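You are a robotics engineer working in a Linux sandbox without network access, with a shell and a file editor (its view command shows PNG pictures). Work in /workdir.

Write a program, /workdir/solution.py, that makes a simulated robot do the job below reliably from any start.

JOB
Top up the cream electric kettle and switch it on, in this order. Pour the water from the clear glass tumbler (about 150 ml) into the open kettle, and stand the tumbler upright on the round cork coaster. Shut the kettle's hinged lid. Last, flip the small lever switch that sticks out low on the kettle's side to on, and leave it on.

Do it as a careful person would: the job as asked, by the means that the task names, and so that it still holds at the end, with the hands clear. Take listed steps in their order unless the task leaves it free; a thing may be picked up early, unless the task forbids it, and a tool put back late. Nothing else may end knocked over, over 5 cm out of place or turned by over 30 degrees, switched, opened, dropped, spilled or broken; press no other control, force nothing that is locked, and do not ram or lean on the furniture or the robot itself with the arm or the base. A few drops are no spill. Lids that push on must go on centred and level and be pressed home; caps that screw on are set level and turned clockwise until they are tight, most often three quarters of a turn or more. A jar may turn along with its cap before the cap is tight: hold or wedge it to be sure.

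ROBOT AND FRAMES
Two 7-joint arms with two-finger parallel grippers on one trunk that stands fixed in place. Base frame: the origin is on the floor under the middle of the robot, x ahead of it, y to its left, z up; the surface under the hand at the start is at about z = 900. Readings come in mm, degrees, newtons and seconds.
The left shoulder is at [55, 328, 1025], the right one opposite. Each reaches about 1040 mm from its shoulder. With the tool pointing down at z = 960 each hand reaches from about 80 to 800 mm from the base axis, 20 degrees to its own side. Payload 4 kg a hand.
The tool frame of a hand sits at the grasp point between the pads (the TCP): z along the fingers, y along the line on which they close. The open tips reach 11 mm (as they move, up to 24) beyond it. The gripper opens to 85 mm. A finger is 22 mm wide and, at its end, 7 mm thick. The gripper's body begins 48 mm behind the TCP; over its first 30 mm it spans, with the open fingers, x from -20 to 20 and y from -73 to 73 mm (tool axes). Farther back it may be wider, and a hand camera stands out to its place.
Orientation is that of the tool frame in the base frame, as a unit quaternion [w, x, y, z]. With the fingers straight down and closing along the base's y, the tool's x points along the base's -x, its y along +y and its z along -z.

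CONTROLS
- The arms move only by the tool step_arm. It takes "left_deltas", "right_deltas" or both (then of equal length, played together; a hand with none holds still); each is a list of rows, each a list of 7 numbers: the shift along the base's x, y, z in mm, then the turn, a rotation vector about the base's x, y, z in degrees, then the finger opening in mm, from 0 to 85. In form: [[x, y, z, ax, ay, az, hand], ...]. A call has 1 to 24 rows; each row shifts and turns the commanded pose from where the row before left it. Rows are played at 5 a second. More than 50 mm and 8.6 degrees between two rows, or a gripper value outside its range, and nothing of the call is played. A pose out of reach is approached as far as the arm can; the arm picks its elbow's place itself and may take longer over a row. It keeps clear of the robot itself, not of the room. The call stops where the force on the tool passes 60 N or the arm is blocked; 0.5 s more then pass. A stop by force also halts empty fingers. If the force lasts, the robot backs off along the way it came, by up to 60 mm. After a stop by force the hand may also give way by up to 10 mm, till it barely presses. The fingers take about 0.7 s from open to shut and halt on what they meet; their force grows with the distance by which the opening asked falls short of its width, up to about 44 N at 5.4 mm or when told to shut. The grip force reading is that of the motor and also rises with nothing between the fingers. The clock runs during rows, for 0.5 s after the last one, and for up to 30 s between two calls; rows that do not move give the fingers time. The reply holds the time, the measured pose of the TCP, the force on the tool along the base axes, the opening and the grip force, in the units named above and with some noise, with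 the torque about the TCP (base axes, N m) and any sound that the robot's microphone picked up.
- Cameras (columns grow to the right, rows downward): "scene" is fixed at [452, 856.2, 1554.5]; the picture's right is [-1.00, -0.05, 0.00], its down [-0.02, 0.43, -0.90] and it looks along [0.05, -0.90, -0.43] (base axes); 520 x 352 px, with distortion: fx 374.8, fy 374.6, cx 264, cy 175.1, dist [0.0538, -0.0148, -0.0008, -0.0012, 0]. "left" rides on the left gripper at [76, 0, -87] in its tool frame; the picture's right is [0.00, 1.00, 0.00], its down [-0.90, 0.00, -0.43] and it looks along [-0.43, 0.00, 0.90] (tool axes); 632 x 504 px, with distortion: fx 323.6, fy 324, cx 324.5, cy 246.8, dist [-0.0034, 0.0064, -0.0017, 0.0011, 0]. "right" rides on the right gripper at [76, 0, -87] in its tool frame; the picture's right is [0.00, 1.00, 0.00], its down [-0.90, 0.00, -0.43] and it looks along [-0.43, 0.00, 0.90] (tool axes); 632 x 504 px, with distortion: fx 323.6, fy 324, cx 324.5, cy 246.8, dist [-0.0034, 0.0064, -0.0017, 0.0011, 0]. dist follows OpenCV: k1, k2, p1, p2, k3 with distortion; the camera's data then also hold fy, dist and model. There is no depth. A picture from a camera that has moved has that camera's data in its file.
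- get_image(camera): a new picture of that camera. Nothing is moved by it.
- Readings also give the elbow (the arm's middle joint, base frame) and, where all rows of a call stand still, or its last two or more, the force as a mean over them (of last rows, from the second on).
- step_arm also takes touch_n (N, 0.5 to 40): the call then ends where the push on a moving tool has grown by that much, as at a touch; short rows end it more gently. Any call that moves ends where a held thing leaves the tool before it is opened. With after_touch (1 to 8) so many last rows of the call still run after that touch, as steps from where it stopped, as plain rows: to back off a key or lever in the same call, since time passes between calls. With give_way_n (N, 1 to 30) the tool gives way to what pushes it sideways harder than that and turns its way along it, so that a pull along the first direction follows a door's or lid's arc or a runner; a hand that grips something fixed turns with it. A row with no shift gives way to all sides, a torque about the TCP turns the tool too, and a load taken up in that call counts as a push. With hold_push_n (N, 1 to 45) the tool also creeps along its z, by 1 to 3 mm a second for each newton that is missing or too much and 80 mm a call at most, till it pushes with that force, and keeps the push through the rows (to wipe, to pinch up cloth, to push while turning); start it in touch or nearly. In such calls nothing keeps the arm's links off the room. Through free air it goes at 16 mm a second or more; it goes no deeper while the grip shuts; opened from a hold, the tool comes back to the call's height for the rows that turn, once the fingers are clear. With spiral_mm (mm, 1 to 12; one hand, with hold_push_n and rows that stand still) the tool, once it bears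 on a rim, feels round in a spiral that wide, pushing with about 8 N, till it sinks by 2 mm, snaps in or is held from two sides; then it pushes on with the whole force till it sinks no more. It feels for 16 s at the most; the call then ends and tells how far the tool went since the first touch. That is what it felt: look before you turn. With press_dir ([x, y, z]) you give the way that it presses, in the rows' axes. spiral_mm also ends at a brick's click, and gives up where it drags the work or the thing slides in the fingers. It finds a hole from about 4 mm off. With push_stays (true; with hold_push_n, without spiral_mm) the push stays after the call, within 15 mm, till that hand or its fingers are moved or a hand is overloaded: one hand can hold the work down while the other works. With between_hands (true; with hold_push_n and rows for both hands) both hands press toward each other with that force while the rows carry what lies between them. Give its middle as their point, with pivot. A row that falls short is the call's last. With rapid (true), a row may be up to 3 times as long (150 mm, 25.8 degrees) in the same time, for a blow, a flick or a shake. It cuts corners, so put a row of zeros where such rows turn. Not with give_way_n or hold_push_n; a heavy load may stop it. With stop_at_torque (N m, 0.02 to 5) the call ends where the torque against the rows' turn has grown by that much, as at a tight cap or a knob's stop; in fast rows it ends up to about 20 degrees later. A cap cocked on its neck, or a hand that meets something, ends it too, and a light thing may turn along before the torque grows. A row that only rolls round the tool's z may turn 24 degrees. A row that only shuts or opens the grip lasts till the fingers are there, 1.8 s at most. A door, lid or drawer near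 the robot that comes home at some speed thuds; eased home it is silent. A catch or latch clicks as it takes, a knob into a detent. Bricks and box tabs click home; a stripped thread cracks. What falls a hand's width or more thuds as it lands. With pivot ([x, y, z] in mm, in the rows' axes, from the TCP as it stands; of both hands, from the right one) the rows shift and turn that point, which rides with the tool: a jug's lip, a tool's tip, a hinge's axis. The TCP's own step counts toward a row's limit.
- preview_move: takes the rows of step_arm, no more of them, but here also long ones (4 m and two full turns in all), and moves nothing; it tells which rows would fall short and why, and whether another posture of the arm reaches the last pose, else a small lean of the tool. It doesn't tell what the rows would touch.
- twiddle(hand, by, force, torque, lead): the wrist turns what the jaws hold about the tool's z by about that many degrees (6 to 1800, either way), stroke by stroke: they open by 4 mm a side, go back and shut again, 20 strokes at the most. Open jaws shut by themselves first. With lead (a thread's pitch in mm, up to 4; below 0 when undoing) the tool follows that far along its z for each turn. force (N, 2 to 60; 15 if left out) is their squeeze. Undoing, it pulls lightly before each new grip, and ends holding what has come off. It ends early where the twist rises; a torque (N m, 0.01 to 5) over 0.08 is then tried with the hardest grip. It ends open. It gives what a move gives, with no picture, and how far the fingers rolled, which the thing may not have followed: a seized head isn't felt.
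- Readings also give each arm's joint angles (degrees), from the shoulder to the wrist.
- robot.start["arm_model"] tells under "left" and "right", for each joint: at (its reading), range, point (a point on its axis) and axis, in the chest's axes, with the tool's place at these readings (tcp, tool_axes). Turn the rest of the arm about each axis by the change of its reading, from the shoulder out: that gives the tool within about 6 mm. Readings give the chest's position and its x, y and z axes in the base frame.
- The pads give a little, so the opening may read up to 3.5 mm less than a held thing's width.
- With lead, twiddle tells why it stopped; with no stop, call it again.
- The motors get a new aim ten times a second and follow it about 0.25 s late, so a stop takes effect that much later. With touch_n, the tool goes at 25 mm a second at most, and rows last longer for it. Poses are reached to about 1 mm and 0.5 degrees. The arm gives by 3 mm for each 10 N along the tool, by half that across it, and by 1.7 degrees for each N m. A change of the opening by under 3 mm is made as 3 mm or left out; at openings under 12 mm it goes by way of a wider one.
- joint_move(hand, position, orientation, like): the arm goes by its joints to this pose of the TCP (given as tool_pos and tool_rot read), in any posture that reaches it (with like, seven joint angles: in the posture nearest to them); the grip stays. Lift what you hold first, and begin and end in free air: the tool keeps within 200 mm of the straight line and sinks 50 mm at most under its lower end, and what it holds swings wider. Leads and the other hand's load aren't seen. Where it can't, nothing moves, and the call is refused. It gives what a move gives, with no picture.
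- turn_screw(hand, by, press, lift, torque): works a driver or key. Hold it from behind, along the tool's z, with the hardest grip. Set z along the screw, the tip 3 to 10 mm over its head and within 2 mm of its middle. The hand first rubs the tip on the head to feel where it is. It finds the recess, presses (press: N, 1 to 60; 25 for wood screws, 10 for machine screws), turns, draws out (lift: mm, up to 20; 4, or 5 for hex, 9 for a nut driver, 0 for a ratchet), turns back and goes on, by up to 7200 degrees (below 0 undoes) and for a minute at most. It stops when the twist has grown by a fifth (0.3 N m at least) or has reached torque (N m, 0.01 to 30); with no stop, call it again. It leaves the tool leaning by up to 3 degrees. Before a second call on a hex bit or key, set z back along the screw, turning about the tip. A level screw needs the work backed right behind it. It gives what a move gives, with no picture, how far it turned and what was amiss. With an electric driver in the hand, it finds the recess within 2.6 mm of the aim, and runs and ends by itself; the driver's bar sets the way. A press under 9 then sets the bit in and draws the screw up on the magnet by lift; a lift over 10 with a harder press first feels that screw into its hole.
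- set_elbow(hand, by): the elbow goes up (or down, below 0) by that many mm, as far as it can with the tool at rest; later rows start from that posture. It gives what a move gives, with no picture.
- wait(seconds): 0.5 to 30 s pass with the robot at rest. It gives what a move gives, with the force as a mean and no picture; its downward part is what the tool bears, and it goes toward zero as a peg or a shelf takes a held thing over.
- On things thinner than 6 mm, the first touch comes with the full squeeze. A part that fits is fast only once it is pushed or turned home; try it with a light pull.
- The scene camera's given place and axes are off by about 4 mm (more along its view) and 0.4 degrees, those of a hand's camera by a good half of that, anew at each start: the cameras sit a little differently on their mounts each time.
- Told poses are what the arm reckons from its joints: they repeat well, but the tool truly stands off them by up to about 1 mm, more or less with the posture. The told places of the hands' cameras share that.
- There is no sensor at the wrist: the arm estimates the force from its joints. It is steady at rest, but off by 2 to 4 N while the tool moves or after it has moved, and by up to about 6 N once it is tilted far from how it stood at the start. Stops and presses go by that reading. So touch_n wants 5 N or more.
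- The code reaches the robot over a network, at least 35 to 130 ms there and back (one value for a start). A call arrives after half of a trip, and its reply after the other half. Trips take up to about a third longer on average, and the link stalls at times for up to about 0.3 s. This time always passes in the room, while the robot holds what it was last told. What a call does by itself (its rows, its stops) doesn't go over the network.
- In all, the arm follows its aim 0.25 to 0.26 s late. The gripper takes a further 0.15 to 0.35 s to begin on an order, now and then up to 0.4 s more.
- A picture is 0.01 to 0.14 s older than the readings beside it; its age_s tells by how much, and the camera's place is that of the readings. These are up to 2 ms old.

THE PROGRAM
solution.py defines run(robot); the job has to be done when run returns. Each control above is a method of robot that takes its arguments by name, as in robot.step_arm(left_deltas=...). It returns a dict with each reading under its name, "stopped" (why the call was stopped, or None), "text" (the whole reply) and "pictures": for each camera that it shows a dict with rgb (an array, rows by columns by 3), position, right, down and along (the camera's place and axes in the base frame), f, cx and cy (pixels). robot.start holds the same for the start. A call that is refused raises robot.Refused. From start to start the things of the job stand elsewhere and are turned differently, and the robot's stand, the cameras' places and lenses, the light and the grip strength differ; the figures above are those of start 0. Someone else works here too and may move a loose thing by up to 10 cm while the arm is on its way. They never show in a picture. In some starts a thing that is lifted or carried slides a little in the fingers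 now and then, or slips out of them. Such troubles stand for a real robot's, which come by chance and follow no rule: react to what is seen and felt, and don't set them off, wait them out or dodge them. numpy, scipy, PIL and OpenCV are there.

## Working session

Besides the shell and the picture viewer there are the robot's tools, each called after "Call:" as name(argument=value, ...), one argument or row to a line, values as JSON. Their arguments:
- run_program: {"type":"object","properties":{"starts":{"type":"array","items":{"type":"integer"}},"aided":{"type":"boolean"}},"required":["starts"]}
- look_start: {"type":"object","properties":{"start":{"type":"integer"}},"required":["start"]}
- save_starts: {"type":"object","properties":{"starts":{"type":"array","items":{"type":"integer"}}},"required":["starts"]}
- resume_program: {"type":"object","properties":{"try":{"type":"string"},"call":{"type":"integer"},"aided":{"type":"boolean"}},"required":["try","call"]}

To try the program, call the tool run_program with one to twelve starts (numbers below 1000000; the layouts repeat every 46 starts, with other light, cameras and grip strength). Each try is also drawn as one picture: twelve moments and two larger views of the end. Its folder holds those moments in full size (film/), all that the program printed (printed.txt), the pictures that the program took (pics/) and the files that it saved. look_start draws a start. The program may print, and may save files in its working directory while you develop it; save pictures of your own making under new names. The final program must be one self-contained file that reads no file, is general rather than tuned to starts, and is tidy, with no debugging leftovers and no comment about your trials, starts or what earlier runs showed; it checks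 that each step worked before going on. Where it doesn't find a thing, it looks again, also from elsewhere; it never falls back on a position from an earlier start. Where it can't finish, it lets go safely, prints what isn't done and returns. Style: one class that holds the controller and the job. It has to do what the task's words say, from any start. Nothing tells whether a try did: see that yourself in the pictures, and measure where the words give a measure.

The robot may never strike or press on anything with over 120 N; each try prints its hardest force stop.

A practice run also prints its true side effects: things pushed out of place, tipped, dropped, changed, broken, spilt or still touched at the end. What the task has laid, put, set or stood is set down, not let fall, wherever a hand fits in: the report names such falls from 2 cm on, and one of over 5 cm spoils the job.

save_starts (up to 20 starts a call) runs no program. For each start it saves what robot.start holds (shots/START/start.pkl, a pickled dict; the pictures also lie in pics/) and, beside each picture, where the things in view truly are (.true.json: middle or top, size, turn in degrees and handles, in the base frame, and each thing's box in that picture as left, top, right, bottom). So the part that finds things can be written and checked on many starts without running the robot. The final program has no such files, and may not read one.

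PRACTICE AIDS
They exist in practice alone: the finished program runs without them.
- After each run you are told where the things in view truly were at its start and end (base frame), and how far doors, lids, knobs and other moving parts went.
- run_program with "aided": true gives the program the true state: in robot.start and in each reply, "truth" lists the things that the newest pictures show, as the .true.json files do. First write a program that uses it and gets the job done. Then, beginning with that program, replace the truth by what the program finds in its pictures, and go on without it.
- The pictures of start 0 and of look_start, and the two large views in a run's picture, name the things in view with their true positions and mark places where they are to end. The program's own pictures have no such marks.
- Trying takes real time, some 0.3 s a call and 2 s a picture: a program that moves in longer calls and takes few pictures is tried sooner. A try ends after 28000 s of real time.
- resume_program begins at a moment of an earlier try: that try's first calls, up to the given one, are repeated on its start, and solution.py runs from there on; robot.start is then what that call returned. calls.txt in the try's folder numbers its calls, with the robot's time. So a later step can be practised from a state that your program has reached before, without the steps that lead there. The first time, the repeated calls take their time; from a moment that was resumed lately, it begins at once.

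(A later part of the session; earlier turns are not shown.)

```bash
cd /workdir; ls -la . dev runs; cat dev/head.py; cat dev/vision.py
```

```text
.:
total 40
drwxr-xr-x  7 agent agent 4096 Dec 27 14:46 .
drwxr-xr-x 22 root  root  4096 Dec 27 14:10 ..
drwxr-xr-x  2 agent agent 4096 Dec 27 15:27 dev
drwxr-xr-x  2 agent agent 4096 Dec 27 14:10 pics
drwxr-xr-x 12 agent agent 4096 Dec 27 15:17 runs
drwxr-xr-x 38 agent agent 4096 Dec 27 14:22 shots
-rw-r--r--  1 agent agent 9355 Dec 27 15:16 solution.py
drwxr-xr-x  3 agent agent 4096 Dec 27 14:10 start0

dev:
total 3948
drwxr-xr-x 2 agent agent    4096 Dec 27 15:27 .
drwxr-xr-x 7 agent agent    4096 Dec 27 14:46 ..
-rw-r--r-- 1 agent agent    5367 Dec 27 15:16 aided.py
-rw-r--r-- 1 agent agent    3988 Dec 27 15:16 base.py
-rw-r--r-- 1 agent agent    2855 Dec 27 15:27 head.py
-rw-r--r-- 1 agent agent    1710 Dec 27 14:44 kin.py
-rw-r--r-- 1 agent agent 1418084 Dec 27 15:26 m1.png
-rw-r--r-- 1 agent agent 2529008 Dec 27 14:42 m2.png
-rw-r--r-- 1 agent agent     641 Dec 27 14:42 mont.py
-rw-r--r-- 1 agent agent     599 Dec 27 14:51 show.py
-rw-r--r-- 1 agent agent    1147 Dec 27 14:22 summ.py
-rw-r--r-- 1 agent agent     992 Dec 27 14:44 t1.py
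-rw-r--r-- 1 agent agent    1210 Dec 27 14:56 t2.py
-rw-r--r-- 1 agent agent    2121 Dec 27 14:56 t3.py
-rw-r--r-- 1 agent agent     918 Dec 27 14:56 t4.py
-rw-r--r-- 1 agent agent    1535 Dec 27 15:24 t5.py
-rw-r--r-- 1 agent agent     798 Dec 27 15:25 t6.py
-rw-r--r-- 1 agent agent    1279 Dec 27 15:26 t7.py
-rw-r--r-- 1 agent agent    1825 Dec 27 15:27 t8.py
-rw-r--r-- 1 agent agent    2617 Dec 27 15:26 vis.py
-rw-r--r-- 1 agent agent   11151 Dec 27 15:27 vision.py

runs:
total 48
drwxr-xr-x 12 agent agent 4096 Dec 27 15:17 .
drwxr-xr-x  7 agent agent 4096 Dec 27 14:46 ..
drwxr-xr-x  4 agent agent 4096 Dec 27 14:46 003_start3
drwxr-xr-x  4 agent agent 4096 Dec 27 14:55 004_start3
drwxr-xr-x  4 agent agent 4096 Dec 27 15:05 005_start3
drwxr-xr-x  4 agent agent 4096 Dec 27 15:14 006_start3
drwxr-xr-x  4 agent agent 4096 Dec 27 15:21 007_start13
drwxr-xr-x  4 agent agent 4096 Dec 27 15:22 007_start20
drwxr-xr-x  4 agent agent 4096 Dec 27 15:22 007_start26
drwxr-xr-x  4 agent agent 4096 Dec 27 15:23 007_start33
drwxr-xr-x  4 agent agent 4096 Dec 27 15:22 007_start4
drwxr-xr-x  4 agent agent 4096 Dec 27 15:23 007_start7
"""Top up the kettle from the tumbler, stand the tumbler on its coaster, shut the lid and switch on.

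The left arm does the work and its hand camera does the looking; the right arm is parked out of the way.
Things are found by fitting their known outlines to the pictures. Units are mm, degrees and newtons.
"""
import cv2
import numpy as np
from scipy.spatial.transform import Rotation

UP = np.array([0.0, 0.0, 1.0])
TABLE = 900.0
AREA_LOW, AREA_HIGH = np.array([160.0, -540.0]), np.array([760.0, 540.0])  # searched for the loose things

GLASS_HEIGHT, GLASS_RADIUS = 92.0, 39.0
COASTER_TOP, COASTER_RADIUS = TABLE + 6.0, 50.0

# The kettle. Angles run anticlockwise from the side that has the handle and the hinge.
MOUTH_Z, MOUTH_RADIUS, BODY_FOOT_Z, BODY_TAPER = TABLE + 212.0, 60.0, TABLE + 30.0, 0.099
HINGE_RADIUS, HINGE_Z, LID_OPEN = 62.0, TABLE + 215.0, 82.0
GAUGE_ANGLES, GAUGE_Z = (-113.0, -93.0), (TABLE + 47.0, TABLE + 158.0)
HANDLE_RADIUS, HANDLE_Z, HANDLE_HALF_WIDTH = 124.0, (TABLE + 80.0, TABLE + 175.0), 11.0
LEVER_ANGLE, PADDLE_RADII, PADDLE_HALF_WIDTH, PADDLE_Z = -60.0, (98.0, 125.0), 12.5, TABLE + 42.0
LAMP_RADIUS, LEVER_TRAVEL = 107.0, 10.0


def unit(vectors):
    return vectors / np.linalg.norm(vectors, axis=-1, keepdims=True)


def bearing(degrees):
    """Level unit vectors at the given angles from the base's x."""
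    angle = np.radians(degrees)
    return np.stack([np.cos(angle), np.sin(angle), np.zeros_like(angle)], axis=-1)


def bearing_of(vectors):
    return np.degrees(np.arctan2(vectors[..., 1], vectors[..., 0]))


def at_height(points, z):
    return np.asarray(points, float) @ np.eye(np.shape(points)[-1], 3) * [1, 1, 0] + UP * z


def turn(axis, degrees):
    return Rotation.from_rotvec(unit(np.asarray(axis, float)) * degrees, degrees=True).as_matrix()


def pointing(heading, pitch):
    """Tool axes with the fingers along a heading, pitched down, closing level, the camera on top."""
    along = bearing(heading) * np.cos(np.radians(pitch)) - UP * np.sin(np.radians(pitch))
    across = bearing(heading - 90.0)
    return np.column_stack([np.cross(across, along), across, along])


def maximise(score, low, high, count=3000):
    """Best point in a box and its score: a broad random sweep, then ever finer ones round the best."""
    low, high = np.asarray(low, float), np.asarray(high, float)
    random = np.random.default_rng(0)
    points = random.uniform(low, high, (count, len(low)))
    spread = (high - low) / count ** (1.0 / len(low))
    for _ in range(8):
        best = points[np.argsort(-score(points))[:10]]
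        near = np.repeat(best, 40, axis=0) + random.normal(size=(400, len(low))) * spread
        points, spread = np.vstack([best, np.clip(near, low, high)]), spread * 0.62
    scores = score(points)
    return points[np.argmax(scores)], float(np.max(scores))


class KettleJob:
    # ---------------------------------------------------------------- pictures

    @staticmethod
    def prepared(picture):
        """A picture with its smoothed log colours, in which differences don't depend on the exposure."""
        smooth = cv2.GaussianBlur(picture["rgb"].astype(np.float32), (0, 0), 0.7)
        return dict(picture, log=np.log(smooth + 10.0))

    @staticmethod
    def sample(view, points):
        """Log colours at which points of the base frame show; NaN where they are out of the picture."""
        axes = np.array([view["right"], view["down"], view["along"]], np.float32)
        local = (points - view["position"]).astype(np.float32) @ axes.T
        depth = np.maximum(local[..., 2], 1.0)
        x, y = np.clip(local[..., 0] / depth, -1.5, 1.5), np.clip(local[..., 1] / depth, -1.5, 1.5)
        k1, k2, p1, p2, k3 = (float(k) for k in view.get("dist", np.zeros(5)))
        r2 = x * x + y * y
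        gain = 1 + r2 * (k1 + r2 * (k2 + r2 * k3))
        u = float(view["f"]) * (x * gain + 2 * p1 * x * y + p2 * (r2 + 2 * x * x)) + float(view["cx"])
        v = float(view.get("fy", view["f"])) * (y * gain + p1 * (r2 + 2 * y * y) + 2 * p2 * x * y) + float(view["cy"])
        flat = (-1, u.shape[-1])
        colours = cv2.remap(view["log"], u.reshape(flat), v.reshape(flat), cv2.INTER_LINEAR, borderValue=(np.nan,) * 3)
        return colours.reshape(points.shape)

    @staticmethod
    def sideways(view, points, tangents):
        """Unit steps that cross an outline squarely as the camera sees it."""
        return unit(np.cross(tangents, points - view["position"]))

    @staticmethod
    def squash(contrast, scale):
        """Contrast brought into -1..1, so that no single bright spot decides; unseen points count as 0."""
        return np.nan_to_num(np.tanh(contrast / scale))

    def top_view(self, view, z):
        """The searched area as if seen from straight above, sharp at height z, at one pixel to the mm."""
        grid = np.stack(np.meshgrid(*map(np.arange, AREA_LOW, AREA_HIGH), indexing="ij"), axis=-1)
        return self.sample(view, at_height(grid, z))

    @staticmethod
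    def round_every_pixel(image, radii, response):
        """For each pixel as a centre, the mean all round it of response(the image at each radius)."""
        total, directions = 0.0, bearing(np.arange(0.0, 360.0, 10.0))
        for dx, dy, _ in directions:
            shifts = [np.float32([[1, 0, -radius * dy], [0, 1, -radius * dx]]) for radius in radii]
            total += response(*(cv2.warpAffine(image, shift, image.shape[::-1], borderValue=np.nan) for shift in shifts))
        return total / len(directions)

    @staticmethod
    def peaks(scores, count=4):
        """The places of the highest separate peaks of a map of the searched area."""
        rows, columns = np.nonzero(scores == cv2.dilate(scores, np.ones((25, 25), np.uint8)))
        best = np.argsort(-scores[rows, columns])[:count]
        return AREA_LOW + np.column_stack([rows[best], columns[best]])

    # ---------------------------------------------------------------- the tumbler in a picture

    def dark_line(self, inner, middle, outer):
        return np.maximum(self.squash(np.minimum(inner, outer) - middle, 0.12), 0.0)

    def rim_score(self, view, centres, axes):
        """How well circles of the tumbler's size, given by centre and axis, lie on a thin dark line."""
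        first = unit(np.cross(axes, view["right"]))
        angles = np.radians(np.arange(0.0, 360.0, 7.5))[:, None]
        spokes = np.cos(angles) * first[..., None, :] + np.sin(angles) * np.cross(axes, first)[..., None, :]
        points = centres[:, None] + GLASS_RADIUS * spokes
        half_width = 1.7 + np.linalg.norm(centres[0] - view["position"]) / 300.0
        step = half_width * self.sideways(view, points, np.cross(axes[..., None, :], spokes))
        bands = [self.sample(view, points + side * step) @ np.float32([0.6, 0.4, 0.0]) for side in (-1, 0, 1)]
        return self.dark_line(*bands).mean(axis=1)

    def fit_standing_glass(self, view, near, reach, floor):
        """The foot of an upright tumbler within reach of a place, and its score."""
        foot, score = maximise(
            lambda feet: self.rim_score(view, feet + UP * GLASS_HEIGHT, UP),
            at_height(near[:2] - reach, floor - 2.0), at_height(near[:2] + reach, floor + 2.0), 500 + 8 * int(reach) ** 2 // 3)
        return at_height(foot, floor), score

    def spot_glass(self, view):
        """The foot of the likeliest tumbler anywhere in the picture, and its score."""
        image = self.top_view(view, TABLE + GLASS_HEIGHT) @ np.float32([0.6, 0.4, 0.0])
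        scores = self.round_every_pixel(image, GLASS_RADIUS + np.array([-3.0, 0.0, 3.0]), self.dark_line)
        return max((self.fit_standing_glass(view, peak, 4.0, TABLE) for peak in self.peaks(scores)), key=lambda fit: fit[1])

    def fit_held_glass(self, view, position, axes):
        """The middle of the held tumbler's rim and its axis, both in the tool frame, and the score."""
        def in_tool(guesses):
            height, ahead, aside, lean = guesses.T
            pitch = np.radians(GRASP_PITCH + lean)
            axis = np.column_stack([np.cos(pitch), np.zeros_like(pitch), -np.sin(pitch)])
            forward = np.cross(axis, [0.0, 1.0, 0.0])
            return height[:, None] * axis + ahead[:, None] * forward + aside[:, None] * [0.0, 1.0, 0.0], axis

        def score(guesses):
            rims, axis = in_tool(guesses)
            return self.rim_score(view, position + rims @ axes.T, axis @ axes.T)

        guess, best = maximise(score, [2.0, -22.0, -2.5, -25.0], [72.0, 22.0, 2.5, 25.0], 16000)
        rim, axis = in_tool(guess[None])
        return rim[0], axis[0], best

    # ---------------------------------------------------------------- the coaster in a picture

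    def fit_coaster(self, view, near, reach):
        """The middle of a bright, warm, speckled disc of the coaster's size near a place, and its score."""
        spokes = bearing(np.arange(0.0, 360.0, 7.5))

        def outline(middles):
            middles = at_height(middles, COASTER_TOP - 1.0)[:, None]
            inner, outer = (self.sample(view, middles + spokes * (COASTER_RADIUS + side))[..., 0] for side in (-2.5, 2.5))
            return self.squash(inner - outer, 0.6).mean(axis=1)

        middle, score = maximise(outline, near[:2] - reach, near[:2] + reach, 400 + int(reach) ** 2 // 2)
        middle = at_height(middle, COASTER_TOP)
        face = middle + np.arange(8.0, 44.0, 3.0)[:, None, None] * spokes
        colours = self.sample(view, face)
        speckle = np.abs(colours - self.sample(view, face + [3.0, 2.0, 0.0]))[..., 2]
        warm = np.median(np.nan_to_num(colours[..., 0] - colours[..., 2]))
        self.dbg = (round(score, 2), round(float(warm), 2), round(float(np.median(np.nan_to_num(speckle))), 3))
        return middle, score * min(1.0, max(warm, 0.0) / 0.25) * min(1.0, np.median(np.nan_to_num(speckle)) / 0.03)

    def spot_coaster(self, view):
        """The middle of the likeliest coaster anywhere in the picture, and its score."""
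        image = np.ascontiguousarray(self.top_view(view, COASTER_TOP)[..., 0])
        scores = self.round_every_pixel(image, COASTER_RADIUS + np.array([-3.0, 3.0]),
                                        lambda inner, outer: self.squash(inner - outer, 0.6))
        return max((self.fit_coaster(view, peak, 4.0) for peak in self.peaks(scores, 6)), key=lambda fit: fit[1])

    # ---------------------------------------------------------------- the kettle in a picture

    @staticmethod
    def on_body(places, angles, heights, outward=0.0):
        """Points on the wall of kettles that stand at the given places."""
        heights = np.broadcast_to(heights, np.broadcast_shapes(np.shape(angles), np.shape(heights)))[..., None]
        radii = MOUTH_RADIUS + BODY_TAPER * (MOUTH_Z - heights) + outward
        return at_height(places[:, :2], 0.0)[:, None] + bearing(angles) * radii + UP * heights

    def lighter(self, view, light, dark):
        """For each guess, how much lighter the picture is at the first points than at the second."""
        return self.squash((self.sample(view, light) - self.sample(view, dark))[..., :2].mean(axis=-1), 0.8)

    def body_score(self, view, places, gap):
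        """How well the cream body's foot, rim and flanks show at the places, probed at a gap either side."""
        to_camera = view["position"] - at_height(places[:, :2], 0.0)
        facing = bearing_of(to_camera)[:, None]
        front = facing + np.linspace(-55.0, 55.0, 16)
        foot = self.lighter(view, self.on_body(places, front, BODY_FOOT_Z + 2.0 * gap),
                            self.on_body(places, front, BODY_FOOT_Z - gap, 0.5 * gap))
        rim = self.lighter(view, self.on_body(places, front, MOUTH_Z - 5.0 - 1.5 * gap),
                           self.on_body(places, front, MOUTH_Z, -4.0 - gap))
        heights = np.tile(np.linspace(BODY_FOOT_Z + 15.0, MOUTH_Z - 25.0, 10), 2)
        apex_radius = MOUTH_RADIUS + BODY_TAPER * (MOUTH_Z - view["position"][2])
        graze = np.degrees(np.arccos(np.clip(apex_radius / np.hypot(*to_camera.T[:2]), -1.0, 1.0)))
        edges = facing + graze[:, None] * np.repeat([-1.0, 1.0], 10)
        flanks = self.lighter(view, self.on_body(places, edges, heights, -gap), self.on_body(places, edges, heights, gap))
        return np.hstack([foot, rim, flanks]).mean(axis=1)

    def heading_score(self, view, poses):
        """How well the dark gauge window and the handle show for guesses of x, y and the handle's bearing."""
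        yaws = poses[:, 2:]
        heights = np.linspace(GAUGE_Z[0] + 5.0, GAUGE_Z[1] - 5.0, 10)
        gauge = 0.0
        for angle, inward in zip(GAUGE_ANGLES, (1.0, -1.5)):
            light, dark = (self.on_body(poses, yaws + angle + side * inward, heights) for side in (-2.0, 1.0))
            faces_camera = np.sum((view["position"] - dark) * bearing(yaws + angle), axis=-1) > 20.0
            gauge += (self.lighter(view, light, dark) * faces_camera).mean(axis=1)
        spine = (at_height(poses[:, :2], 0.0)[:, None] + HANDLE_RADIUS * bearing(yaws)
                 + UP * np.linspace(*HANDLE_Z, 8)[:, None])
        across = self.sideways(view, spine, UP)
        handle = sum(self.lighter(view, spine + side * (HANDLE_HALF_WIDTH + 4.0) * across,
                                  spine + side * (HANDLE_HALF_WIDTH - 3.0) * across).mean(axis=1) for side in (-1, 1))
        return (2.0 * gauge + handle) / 6.0

    def fit_kettle(self, view, low, high):
        """The kettle's axis within a box, its handle's bearing, and the scores of the two."""
        place, _ = maximise(lambda places: self.body_score(view, places, 7.0), low, high, 12000)
        place, body = maximise(lambda places: self.body_score(view, places, 2.5), place - 10.0, place + 10.0, 400)
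        yaw, heading = maximise(lambda yaws: self.heading_score(view, np.hstack([np.tile(place, (len(yaws), 1)), yaws])),
                                [-180.0], [180.0], 1000)
        return at_height(place, 0.0), float(yaw[0]), body, heading
```

```bash
cd /workdir; cat dev/kin.py dev/base.py dev/aided.py; cat dev/vis.py dev/t5.py dev/t8.py
```

```text
import numpy as np, pickle
from scipy.spatial.transform import Rotation as Rot
def rot(a,deg):
    a=np.asarray(a,float); a=a/np.linalg.norm(a); t=np.radians(deg)
    K=np.array([[0,-a[2],a[1]],[a[2],0,-a[0]],[-a[1],a[0],0]])
    return np.eye(3)+np.sin(t)*K+(1-np.cos(t))*K@K
class Arm:
    def __init__(s,st,h):
        m=st['arm_model'][h]; s.at=np.array(m['at']); s.P=np.array(m['point'])+np.array(st['chest position']); s.A=np.array(m['axis'])
        s.tcp=np.array(m['tcp'])+np.array(st['chest position']); s.R=np.array(m['tool_axes']).T; s.rng=np.array(m['range'])
    def fk(s,q):
        R=np.eye(3);t=np.zeros(3);ps=[];ax=[]
        for i in range(7):
            ps.append(R@s.P[i]+t); ax.append(R@s.A[i])
            r=rot(s.A[i],q[i]-s.at[i]); t=t+R@(s.P[i]-r@s.P[i]); R=R@r
        return R@s.tcp+t,R@s.R,np.array(ps),np.array(ax)
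    def ik(s,p,R,q0,n=60,qref=None):
        q=np.array(q0,float)
        for it in range(n):
            x,Rx,ps,ax=s.fk(q)
            e=np.r_[(p-x)/300,Rot.from_matrix(R@Rx.T).as_rotvec()]
            J=np.vstack([np.cross(ax,x-ps).T/300,ax.T])
            Ji=J.T@np.linalg.inv(J@J.T+1e-3*np.eye(6))
            d=Ji@e
            if qref is not None and it<n-10: d+=(np.eye(7)-Ji@J)@np.radians(qref-q)*0.2
            d*=min(1,0.4/max(1e-9,np.abs(d).max()))
            q=np.clip(q+np.degrees(d),s.rng[:,0],s.rng[:,1])
            if qref is None and np.linalg.norm(e)<1e-3: break
        return q,np.linalg.norm(e)*300
def side(head,pitch):
    h,p=np.radians([head,pitch])
    z=np.array([np.cos(h)*np.cos(p),np.sin(h)*np.cos(p),-np.sin(p)])
    x=np.array([np.cos(h)*np.sin(p),np.sin(h)*np.sin(p),np.cos(p)])
    return np.column_stack([x,np.cross(z,x),z])
import numpy as np, pickle, cv2, time
from scipy.spatial.transform import Rotation as Rot
np.set_printoptions(precision=1,suppress=True,linewidth=200)
def rot(a,deg):
    a=np.asarray(a,float); a=a/np.linalg.norm(a); t=np.radians(deg)
    K=np.array([[0,-a[2],a[1]],[a[2],0,-a[0]],[-a[1],a[0],0]])
    return np.eye(3)+np.sin(t)*K+(1-np.cos(t))*K@K
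class Arm:
    def __init__(s,st,h):
        m=st['arm_model'][h]; s.at=np.array(m['at']); s.P=np.array(m['point'])+np.array(st['chest position']); s.A=np.array(m['axis'])
        s.tcp=np.array(m['tcp'])+np.array(st['chest position']); s.R=np.array(m['tool_axes']).T; s.rng=np.array(m['range'])
    def fk(s,q):
        R=np.eye(3);t=np.zeros(3);ps=[];ax=[]
        for i in range(7):
            ps.append(R@s.P[i]+t); ax.append(R@s.A[i])
            r=rot(s.A[i],q[i]-s.at[i]); t=t+R@(s.P[i]-r@s.P[i]); R=R@r
        return R@s.tcp+t,R@s.R,np.array(ps),np.array(ax)
    def ik(s,p,R,q0,n=60,qref=None):
        q=np.array(q0,float)
        for it in range(n):
            x,Rx,ps,ax=s.fk(q)
            e=np.r_[(p-x)/300,Rot.from_matrix(R@Rx.T).as_rotvec()]
            J=np.vstack([np.cross(ax,x-ps).T/300,ax.T])
            Ji=J.T@np.linalg.inv(J@J.T+1e-3*np.eye(6))
            d=Ji@e
            if qref is not None and it<n-10: d+=(np.eye(7)-Ji@J)@np.radians(qref-q)*0.2
            d*=min(1,0.4/max(1e-9,np.abs(d).max()))
            q=np.clip(q+np.degrees(d),s.rng[:,0],s.rng[:,1])
            if qref is None and np.linalg.norm(e)<1e-3: break
        return q,np.linalg.norm(e)*300
def side(head,pitch):
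    h,p=np.radians([head,pitch])
    z=np.array([np.cos(h)*np.cos(p),np.sin(h)*np.cos(p),-np.sin(p)])
    x=np.array([np.cos(h)*np.sin(p),np.sin(h)*np.sin(p),np.cos(p)])
    return np.column_stack([x,np.cross(z,x),z])
def quat(R):
    x,y,z,w=Rot.from_matrix(R).as_quat(); return [float(w),float(x),float(y),float(z)]
class B:
    def __init__(s,robot):
        s.r=robot; s.s=dict(robot.start); s.w={'left':85.,'right':85.}; s.n=0
    def take(s,r,tag='',h='left',full=False):
        s.s.update(r)
        if full: print(tag,r['text'],list(r.keys()),list(r.get('pictures',{})))
        else: print(tag,'t',r['t'],'p',r.get(h+'_tool_pos'),'q',np.array(r.get(h+'_joint angles',[0])).round().astype(int).tolist(),'F',r.get(h+'_contact_force'),'w',r.get(h+'_width'),r.get(h+'_finger_force'),'el',r.get(h+'_elbow'),r['stopped'] or '',r.get('heard',''))
        return r
    def pose(s,h):
        w,x,y,z=s.s[h+'_tool_rot']; return np.array(s.s[h+'_tool_pos']),Rot.from_quat([x,y,z,w]).as_matrix()
    def rows(s,h,way,mm=30,deg=6,w=None):
        p,R=s.pose(h); out=[]
        if w is not None: s.w[h]=w
        for p1,R1 in way:
            p1=np.array(p1,float); R1=R if R1 is None else R1
            rv=np.degrees(Rot.from_matrix(R1@R.T).as_rotvec()); n=int(max(1,np.ceil(np.linalg.norm(p1-p)/mm),np.ceil(np.linalg.norm(rv)/deg)))
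            out+=[[*map(float,(p1-p)/n),*map(float,rv/n),float(s.w[h])]]*n; p,R=p1,R1
        return out
    def path(s,h,way,mm=30,deg=6,w=None,tag='mv',full=False,**k):
        rows=s.rows(h,way,mm,deg,w)
        for i in range(0,len(rows),24):
            r=s.take(s.r.step_arm(**{h+'_deltas':rows[i:i+24]},**k),tag,h,full)
            if r['stopped']: break
        return r
    def go(s,h,p,R=None,**k): return s.path(h,[(p,R)],**k)
    def jm(s,h,p,R,like=None,full=False):
        k={} if like is None else dict(like=[float(v) for v in like])
        try: return s.take(s.r.joint_move(hand=h,position=[float(v) for v in p],orientation=quat(R),**k),'jm',h,full)
        except s.r.Refused as e: print('REFUSED',e)
    def snap(s,c,name):
        r=s.r.get_image(camera=c); p=dict(r['pictures'][c]); p['state']={k:v for k,v in s.s.items() if k not in('pictures','arm_model')}; p['truth']=r.get('truth')
        pickle.dump(p,open(f'{name}_{c}.pkl','wb')); return r
    def truth(s,name,key='centre'):
        for t in s.s['truth']:
            if t['name']==name and key in t: return t
def D(a): return np.array([np.cos(np.radians(a)),np.sin(np.radians(a)),0])
Z=np.array([0,0,1.]); S=np.array([55,328,1025.]); PH=17
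def heading(p,b):
    d=np.array(p[:2])-S[:2]; r=np.linalg.norm(d); a=np.degrees(np.arctan2(d[1],d[0])); L=296
    h0=a-max(8,np.degrees(np.arccos(np.clip((r*r+L*L-330**2)/(2*r*L),-1,1))))
    yaw=b.truth('electric kettle')['yaw']; K=np.array(b.truth('kettle lid')['pivot'])-62*D(yaw); K[2]=0
    obs=[(K+[-200,190,0],43),(K+[-228,142,0],12),(K+[-195,320,0],43),(K+[-200,455,0],50),(K,90),(K+115*D(160),16),(K+120*D(yaw),20)]
    best=None
    for h in np.arange(-140,10,3.):
        w=np.array([p[0],p[1],0])-L*D(h)
        if np.linalg.norm(w[:2]-S[:2])<315: continue
        c=min(np.linalg.norm(np.array([p[0],p[1],0])-D(h)*al+D(h+90)*la-o)-ro-rr for o,ro in obs for al,la,rr in((0,45,12),(0,-45,12),(60,55,18),(60,-55,18),(100,50,20),(100,-50,20),(150,0,46),(200,0,46),(250,0,40)))
        sc=min(c,30)-0.15*abs(h-h0)
        if best is None or sc>best[0]: best=(sc,h,c)
    print('     heading',round(h0),best[1],'clear',round(best[2])); return best[1]
def run(robot):
    b=B(robot); L='left'; M=dict(mm=45,deg=8)
    def tb():
        t=b.truth('tumbler'); p,R=b.pose(L); print('     tumbler',t['centre'],t['tilt'],'in tool',R.T@(np.array(t['centre'])-p),'coaster',b.truth('coaster','top')['top']); return np.array(t['centre'])
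    def co(): return np.array(b.truth('coaster','top')['top'])-3*Z
    tb()
    b.jm('right',[420,-325,1380],side(0,45),like=[0,-10,0,75,0,70,0])
    if not b.jm(L,[380,230,1270],side(-80,56),like=[0,0,0,75,150,-95,-110]): return
    b.snap(L,'v1'); tb()
    b.go(L,[410,-40,1270],side(-85,48),**M); b.snap(L,'v2'); tb()
    b.go(L,[560,30,1290],side(-50,40),**M); b.snap(L,'k')
    lid=b.truth('kettle lid'); yaw=b.truth('electric kettle')['yaw']; K=np.array(lid['pivot'])-62*D(yaw); K[2]=0
    for attempt in range(4):
        T=tb(); h=heading(T,b); R=side(h,PH); g=np.array([T[0],T[1],944.]); d=D(h)
        b.go(L,g-d*70+[0,0,190],side(h,40),**M); b.snap(L,'b%d'%attempt)
        if np.linalg.norm(tb()-T)>8: continue
        b.go(L,g-d*72+[0,0,50],R); b.snap(L,'c%d'%attempt)
        if np.linalg.norm(tb()-T)>8: b.go(L,g-d*70+[0,0,190],R); continue
        b.path(L,[(g-d*40+[0,0,12],R),(g,R)],mm=8,touch_n=6); b.snap(L,'e%d'%attempt)
        if np.linalg.norm(tb()-T)>8: b.go(L,g-d*72+[0,0,50],R); b.go(L,g-d*70+[0,0,190],R); continue
        b.go(L,g,R,w=0); b.snap(L,'f%d'%attempt); tb()
        r=b.go(L,g+[0,0,20],R,mm=7); tb()
        if not r['stopped']: r=b.go(L,g+[0,0,110],R,mm=20); b.snap(L,'g%d'%attempt); tb()
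        if r['stopped'] or r['left_width']<60:
            b.go(L,b.pose(L)[0],R,w=85); b.go(L,g-d*72+[0,0,120],R); continue
        break
    def pose(th,above):
        psi=yaw+np.interp(th,[55,90,118],[2,-20,-26]); H=np.interp(th,[0,30,45,60,90,118],[112,100,86,70,50,42])
        Rt=rot(np.cross(Z,D(psi)),th); lip=K-D(psi)*18+D(psi-90)*6+Z*(1112+H)
        return lip-Rt@D(psi)*39-Rt@Z*above, Rt@side(psi+88,PH)
    p0,R0=pose(0,48); stage=p0-D(-50)*150+Z*20
    b.go(L,[520,20,1130],side(-62,PH),mm=20); b.snap(L,'h0'); tb()
    b.go(L,stage,R0,mm=20); b.snap(L,'h'); T=tb()
    above=T[2]+46-b.pose(L)[0][2]
    b.go(L,*pose(0,above),mm=20); b.snap(L,'i'); T=tb()
    above=T[2]+46-b.pose(L)[0][2]
    for ths in (range(5,36,5),np.arange(37,80,2),np.arange(82,119,3)):
        b.path(L,[pose(t,above) for t in ths],deg=8,tag='pour %d'%ths[-1]); b.snap(L,'p%d'%ths[-1]); tb()
    b.take(robot.wait(seconds=2),'w')
    b.path(L,[pose(t,above) for t in range(112,-1,-7)],deg=8.5); tb()
    b.go(L,stage,R0,mm=30); b.snap(L,'j')
    for attempt in range(3):
        C=co(); h=heading(C,b); R=side(h,PH); d=D(h)
        b.go(L,C-d*50+Z*230,side(h,PH+15),mm=25); b.snap(L,'l%d'%attempt); tb()
        if np.linalg.norm(co()-C)>8: continue
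        b.go(L,C-d*10+Z*(92-above+45),R,mm=25); b.snap(L,'m%d'%attempt); T=tb()
        if np.linalg.norm(co()-C)>8: b.go(L,C-d*10+Z*200,R,mm=25); continue
        break
    C=co(); p,_=b.pose(L); off=T-p
    tgt=C+Z*49-off
    b.go(L,tgt+Z*8,R,mm=10)
    b.go(L,tgt-Z*8,R,mm=2,touch_n=6); tb()
    p,R=b.pose(L); b.go(L,p,R,w=85); tb()
    b.path(L,[(p-d*40+Z*12,R),(p-d*72+Z*50,R),(p-d*70+Z*190,side(h,40))],mm=15); b.snap(L,'n'); tb()
    u=D(yaw+180); v=np.cross(Z,u); R=side(yaw+95,32)
    def tip(a,r=92,off=0): return K-62*u+1115*Z+(u*np.cos(np.radians(a))+Z*np.sin(np.radians(a)))*r+v*28-R[:,2]*20
    b.go(L,[560,30,1290],side(-50,40),**M); b.snap(L,'o')
    b.path(L,[(tip(110)-R[:,2]*70,R),(tip(110),R)],mm=25,w=0)
    b.path(L,[(tip(a),R) for a in np.arange(107,69,-2.5)],tag='lid',touch_n=15); print('     lid',b.truth('kettle lid')['now'])
    b.path(L,[(tip(a),R) for a in np.arange(60,14,-9)],tag='lid')
    b.go(L,tip(15)-Z*20,R,mm=2,touch_n=8); print('     lid',b.truth('kettle lid')['now'])
    p,_=b.pose(L); b.go(L,p+Z*50-R[:,2]*40,R)
    b.go(L,[560,30,1290],side(-50,40),mm=40,w=85); b.snap(L,'s')
    W=np.array(b.truth('kettle switch')['handles'][0]); R=side(-42,40); c=W-R[:,2]*22+R[:,0]*11
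    b.go(L,c-R[:,2]*90+Z*30,R,mm=40,w=0); b.snap(L,'t')
    b.go(L,c+Z*10,R,mm=20)
    r=b.go(L,c-Z*8,R,mm=2,touch_n=8,tag='sw'); print('     sw',b.truth('kettle switch')['now'])
    b.path(L,[(c+Z*20,R),(c-R[:,2]*90+Z*30,R)],mm=20); b.snap(L,'v')
    b.go(L,[500,60,1250],side(-55,40),mm=40)
    print(' '*3000)
import numpy as np, cv2, pickle
def load(f): return pickle.load(open(f,'rb'))
def proj(c,X):
    X=np.asarray(X,float)-c['position']; z=X@c['along']; x=X@c['right']/z; y=X@c['down']/z
    k1,k2,p1,p2,k3=c['dist']; r2=x*x+y*y; g=1+k1*r2+k2*r2*r2+k3*r2**3
    return np.stack([c['f']*(x*g+2*p1*x*y+p2*(r2+2*x*x))+c['cx'],c['fy']*(y*g+p1*(r2+2*y*y)+2*p2*x*y)+c['cy']],-1)
def ray(c,uv):
    K=np.array([[c['f'],0,c['cx']],[0,c['fy'],c['cy']],[0,0,1]])
    n=cv2.undistortPoints(np.array(uv,float).reshape(-1,1,2),K,np.array(c['dist'],float)).reshape(-1,2)
    return n[:,:1]*c['right']+n[:,1:]*c['down']+c['along']
def onplane(c,uv,z):
    d=ray(c,uv); return c['position']+d*((z-c['position'][2])/d[:,2])[:,None]
def ring(r,z,c=(0,0),n=90):
    a=np.linspace(0,2*np.pi,n); return np.stack([c[0]+r*np.cos(a),c[1]+r*np.sin(a),z+0*a],1)
def draw(c,curves,box=None,k=3,gam=0.6):
    im=(255*(c['rgb'][:,:,::-1]/255.)**gam).astype(np.uint8)
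    x0,y0,x1,y1=box or (0,0,im.shape[1],im.shape[0])
    im=cv2.resize(im[y0:y1,x0:x1],None,fx=k,fy=k,interpolation=cv2.INTER_CUBIC)
    for X in curves:
        for u in (proj(c,X)-[x0,y0]+.5)*k-.5:
            if np.abs(u).max()<1e4: cv2.circle(im,(int(round(u[0])),int(round(u[1]))),1,(0,0,255),-1)
    return im
def hcat(ims):
    h=max(i.shape[0] for i in ims); return np.hstack([cv2.copyMakeBorder(i,0,h-i.shape[0],0,0,0) for i in ims])
def vcat(ims):
    w=max(i.shape[1] for i in ims); return np.vstack([cv2.copyMakeBorder(i,0,0,0,w-i.shape[1],0) for i in ims])
def planeview(c,o,ex,ey,xr,yr,s=0.33,gam=0.6,grid=20):
    xs=np.arange(xr[0],xr[1],s); ys=np.arange(yr[1],yr[0],-s)
    X=np.array(o)+xs[None,:,None]*np.array(ex)+ys[:,None,None]*np.array(ey)
    uv=proj(c,X).astype(np.float32); im=cv2.remap((255*(c['rgb'][:,:,::-1]/255.)**gam).astype(np.uint8),uv[...,0],uv[...,1],cv2.INTER_CUBIC)
    ov=im.copy()
    for x in range(int(np.ceil(xr[0]/grid))*grid,int(xr[1]),grid):
        u=int((x-xr[0])/s); cv2.line(ov,(u,0),(u,im.shape[0]),(0,255,0),1); cv2.putText(im,str(x),(u+1,10),0,0.35,(0,255,255))
    for y in range(int(np.ceil(yr[0]/grid))*grid,int(yr[1]),grid):
        v=int((yr[1]-y)/s); cv2.line(ov,(0,v),(im.shape[1],v),(0,255,0),1); cv2.putText(im,str(y),(0,v-2),0,0.35,(0,255,255))
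    return cv2.addWeighted(im,.75,ov,.25,0)
def tr(c,name,key='centre'):
    for t in c['truth']:
        if t['name']==name and key in t: return t
def D(a): a=np.radians(a); return np.stack([np.cos(a),np.sin(a),0*a],-1)
Z=np.array([0,0,1.])
def trueK(c):
    k=tr(c,'electric kettle'); return np.array([round((k['centre'][0]+24)/10)*10,round((k['centre'][1]+20)/10)*10,0.])
import sys; sys.path.insert(0,'dev')
from kin import *
np.set_printoptions(precision=0,suppress=True,linewidth=200)
st=pickle.load(open('shots/0/start.pkl','rb')); a=Arm(st,'left')
def follow(q,p1,R1,W=np.ones(7),n=30,lam=1e-3):
    q=np.array(q,float); p0,R0=a.fk(q)[:2]; rv=Rot.from_matrix(R1@R0.T).as_rotvec()
    for t in np.linspace(0,1,n+1)[1:]:
        p=p0+(np.array(p1)-p0)*t; R=Rot.from_rotvec(rv*t).as_matrix()@R0
        for it in range(6):
            x,Rx,ps,ax=a.fk(q); e=np.r_[(p-x)/300,Rot.from_matrix(R@Rx.T).as_rotvec()]
            J=np.vstack([np.cross(ax,x-ps).T/300,ax.T])*W
            q=np.clip(q+np.degrees(W*(J.T@np.linalg.solve(J@J.T+lam*np.eye(6),e))),a.rng[:,0],a.rng[:,1])
    return q
cases=[([67,27,16,76,147,-32,-147],(422,-303,994),side(-68,17),[15,66,-72,106,159,43,-105]),
([-32,50,-82,86,52,14,-2],(281,364,1133),side(-80,32),[-90,82,-139,108,23,86,34]),
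([15,8,-5,74,152,-56,-143],(422,-304,1134),side(-68,40),[67,27,16,76,147,-32,-147]),
([23,59,-67,89,146,30,-99],(520,20,1130),side(-62,17),[-46,48,-91,118,150,5,-100]),
([15,8,-4,73,152,-57,-142],(309,166,1134),side(-107,40),[-17,4,-6,107,137,-96,-56]),
([-19,23,-12,127,122,-84,-30],(519,21,1129),side(-62,17),[-5,14,-16,119,79,-48,-48]),
([11,4,-20,108,128,-41,-104],(400,-49,994),side(-74,17),[12,30,-10,137,57,-61,-8]),
([8,33,-9,75,99,-32,-84],(433,188,1133),side(-74,32),[-20,6,0,112,120,-79,-64]),
([22,8,4,74,150,-56,-141],(477.5,-69.8,1134.4),side(-5,40),[97,78,139,92,99,-88,-171])]
for q0,p,R,q1 in cases: print(follow(q0,p,R),q1)
import sys,glob,json,time; sys.path.insert(0,'dev')
from vis import load,tr,trueK,proj
import pickle
exec(open('dev/head.py').read()+open('dev/vision.py').read()); GRASP_PITCH=17.
np.set_printoptions(precision=1,suppress=True,linewidth=200)
J=KettleJob()
def pose(c):
    s=c['state']; w,x,y,z=s['left_tool_rot']; return np.array(s['left_tool_pos']),Rotation.from_quat([x,y,z,w]).as_matrix()
what=sys.argv[1]
for s in (13,33,7,4,20,26):
    d=f'runs/007_start{s}/'; out=f'{s}: '
    t0=time.time()
    if what=='glass':
      for n in ('v1','v2','k','b0','c0','e0','n'):
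        c=load(d+n+'_left.pkl'); v=J.prepared(c); T=np.array(tr(c,'tumbler')['centre']); p,sc=J.spot_glass(v); e=(p-T)[:2]
        out+=f'{n} {e if np.abs(e).max()<20 else "MISS"} {sc:.2f} | '
    if what=='coaster':
      for n in ('v1','v2','k','b0','j','l0','m0','n'):
        c=load(d+n+'_left.pkl'); v=J.prepared(c); T=np.array(tr(c,'coaster','top')['top']) if tr(c,'coaster','top') else np.array(tr(c,'coaster')['centre']); p,sc=J.spot_coaster(v); e=(p-T)[:2]; J.fit_coaster(v,p,1.)
        out+=f'{n} {e if np.abs(e).max()<20 else "MISS"} {sc:.2f} {J.dbg}| '
    if what=='kettle':
      for n in ('v1','v2','k','h0','h','j','s','t'):
        c=load(d+n+'_left.pkl'); v=J.prepared(c); K=trueK(c); p,y,b,h=J.fit_kettle(v,[450,-500],[1000,500]); e=(p-K)[:2]
        out+=f'{n} {e if np.abs(e).max()<20 else "MISS"} {y+140:.1f} {b:.2f} {h:.2f}| '
    if what=='held' and s!=13:
      for n in ('f0','g0','h0','h','i','p35','p79','p118','j','l0','m0','c0','k'):
        c=load(d+n+'_left.pkl'); v=J.prepared(c); p,R=pose(c); rim,ax,sc=J.fit_held_glass(v,p,R); T=np.array(tr(c,'tumbler')['centre'])
        out+=f'{n} {rim-46*ax-R.T@(T-p) if sc>.3 else ""} {np.degrees(np.arctan2(-ax[2],ax[0]))-17:.0f} {sc:.2f}| '
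    print(out,round(time.time()-t0))
```

```bash
cd /workdir; cat dev/show.py dev/mont.py; ls runs/007_start33; python3 dev/show.py dev/m1.png runs/007_start33/{v1,v2,k,b0,c0,e0,h,j,l0}_left.pkl
```

```text
import sys,pickle,cv2,numpy as np
ims=[]
for f in sys.argv[2:]:
    im=pickle.load(open(f,'rb'))['rgb'][:,:,::-1] if f.endswith('pkl') else cv2.imread(f)
    im=(255*(im/255.)**0.7).astype(np.uint8); cv2.putText(im,f.split('/')[-1][:-4],(5,16),0,0.5,(0,255,255),1); ims.append(im)
h=max(i.shape[0] for i in ims); w=max(i.shape[1] for i in ims)
ims=[cv2.copyMakeBorder(i,0,h-i.shape[0],0,w-i.shape[1],0) for i in ims]
n=3 if len(ims)>4 or len(ims)==3 else min(2,len(ims))
while len(ims)%n: ims.append(ims[0]*0)
cv2.imwrite(sys.argv[1],np.vstack([np.hstack(ims[i:i+n]) for i in range(0,len(ims),n)]))
import pickle,sys,numpy as np,cv2
cam=sys.argv[1]; out=sys.argv[2]; ss=[int(x) for x in sys.argv[3:]]
ims=[]
for s in ss:
    st=pickle.load(open(f'shots/{s}/start.pkl','rb'))
    im=st['pictures'][cam]['rgb'][:,:,::-1].copy()
    im=cv2.resize(im,(520,int(520*im.shape[0]/im.shape[1]))) if cam!='scene' else im
    cv2.putText(im,str(s),(5,20),0,0.7,(0,255,255),2)
    ims.append(im)
h=max(i.shape[0] for i in ims); w=max(i.shape[1] for i in ims)
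ims=[cv2.copyMakeBorder(i,0,h-i.shape[0],0,w-i.shape[1],0) for i in ims]
while len(ims)%3: ims.append(ims[0]*0)
cv2.imwrite(out,np.vstack([np.hstack(ims[i:i+3]) for i in range(0,len(ims),3)]))
b0_left.pkl
c0_left.pkl
calls.txt
e0_left.pkl
f0_left.pkl
film
film.png
g0_left.pkl
h0_left.pkl
h_left.pkl
i_left.pkl
j_left.pkl
k_left.pkl
l0_left.pkl
m0_left.pkl
n_left.pkl
o_left.pkl
p118_left.pkl
p35_left.pkl
p79_left.pkl
pics
printed.txt
s_left.pkl
solution.py
t_left.pkl
v1_left.pkl
v2_left.pkl
v_left.pkl
```

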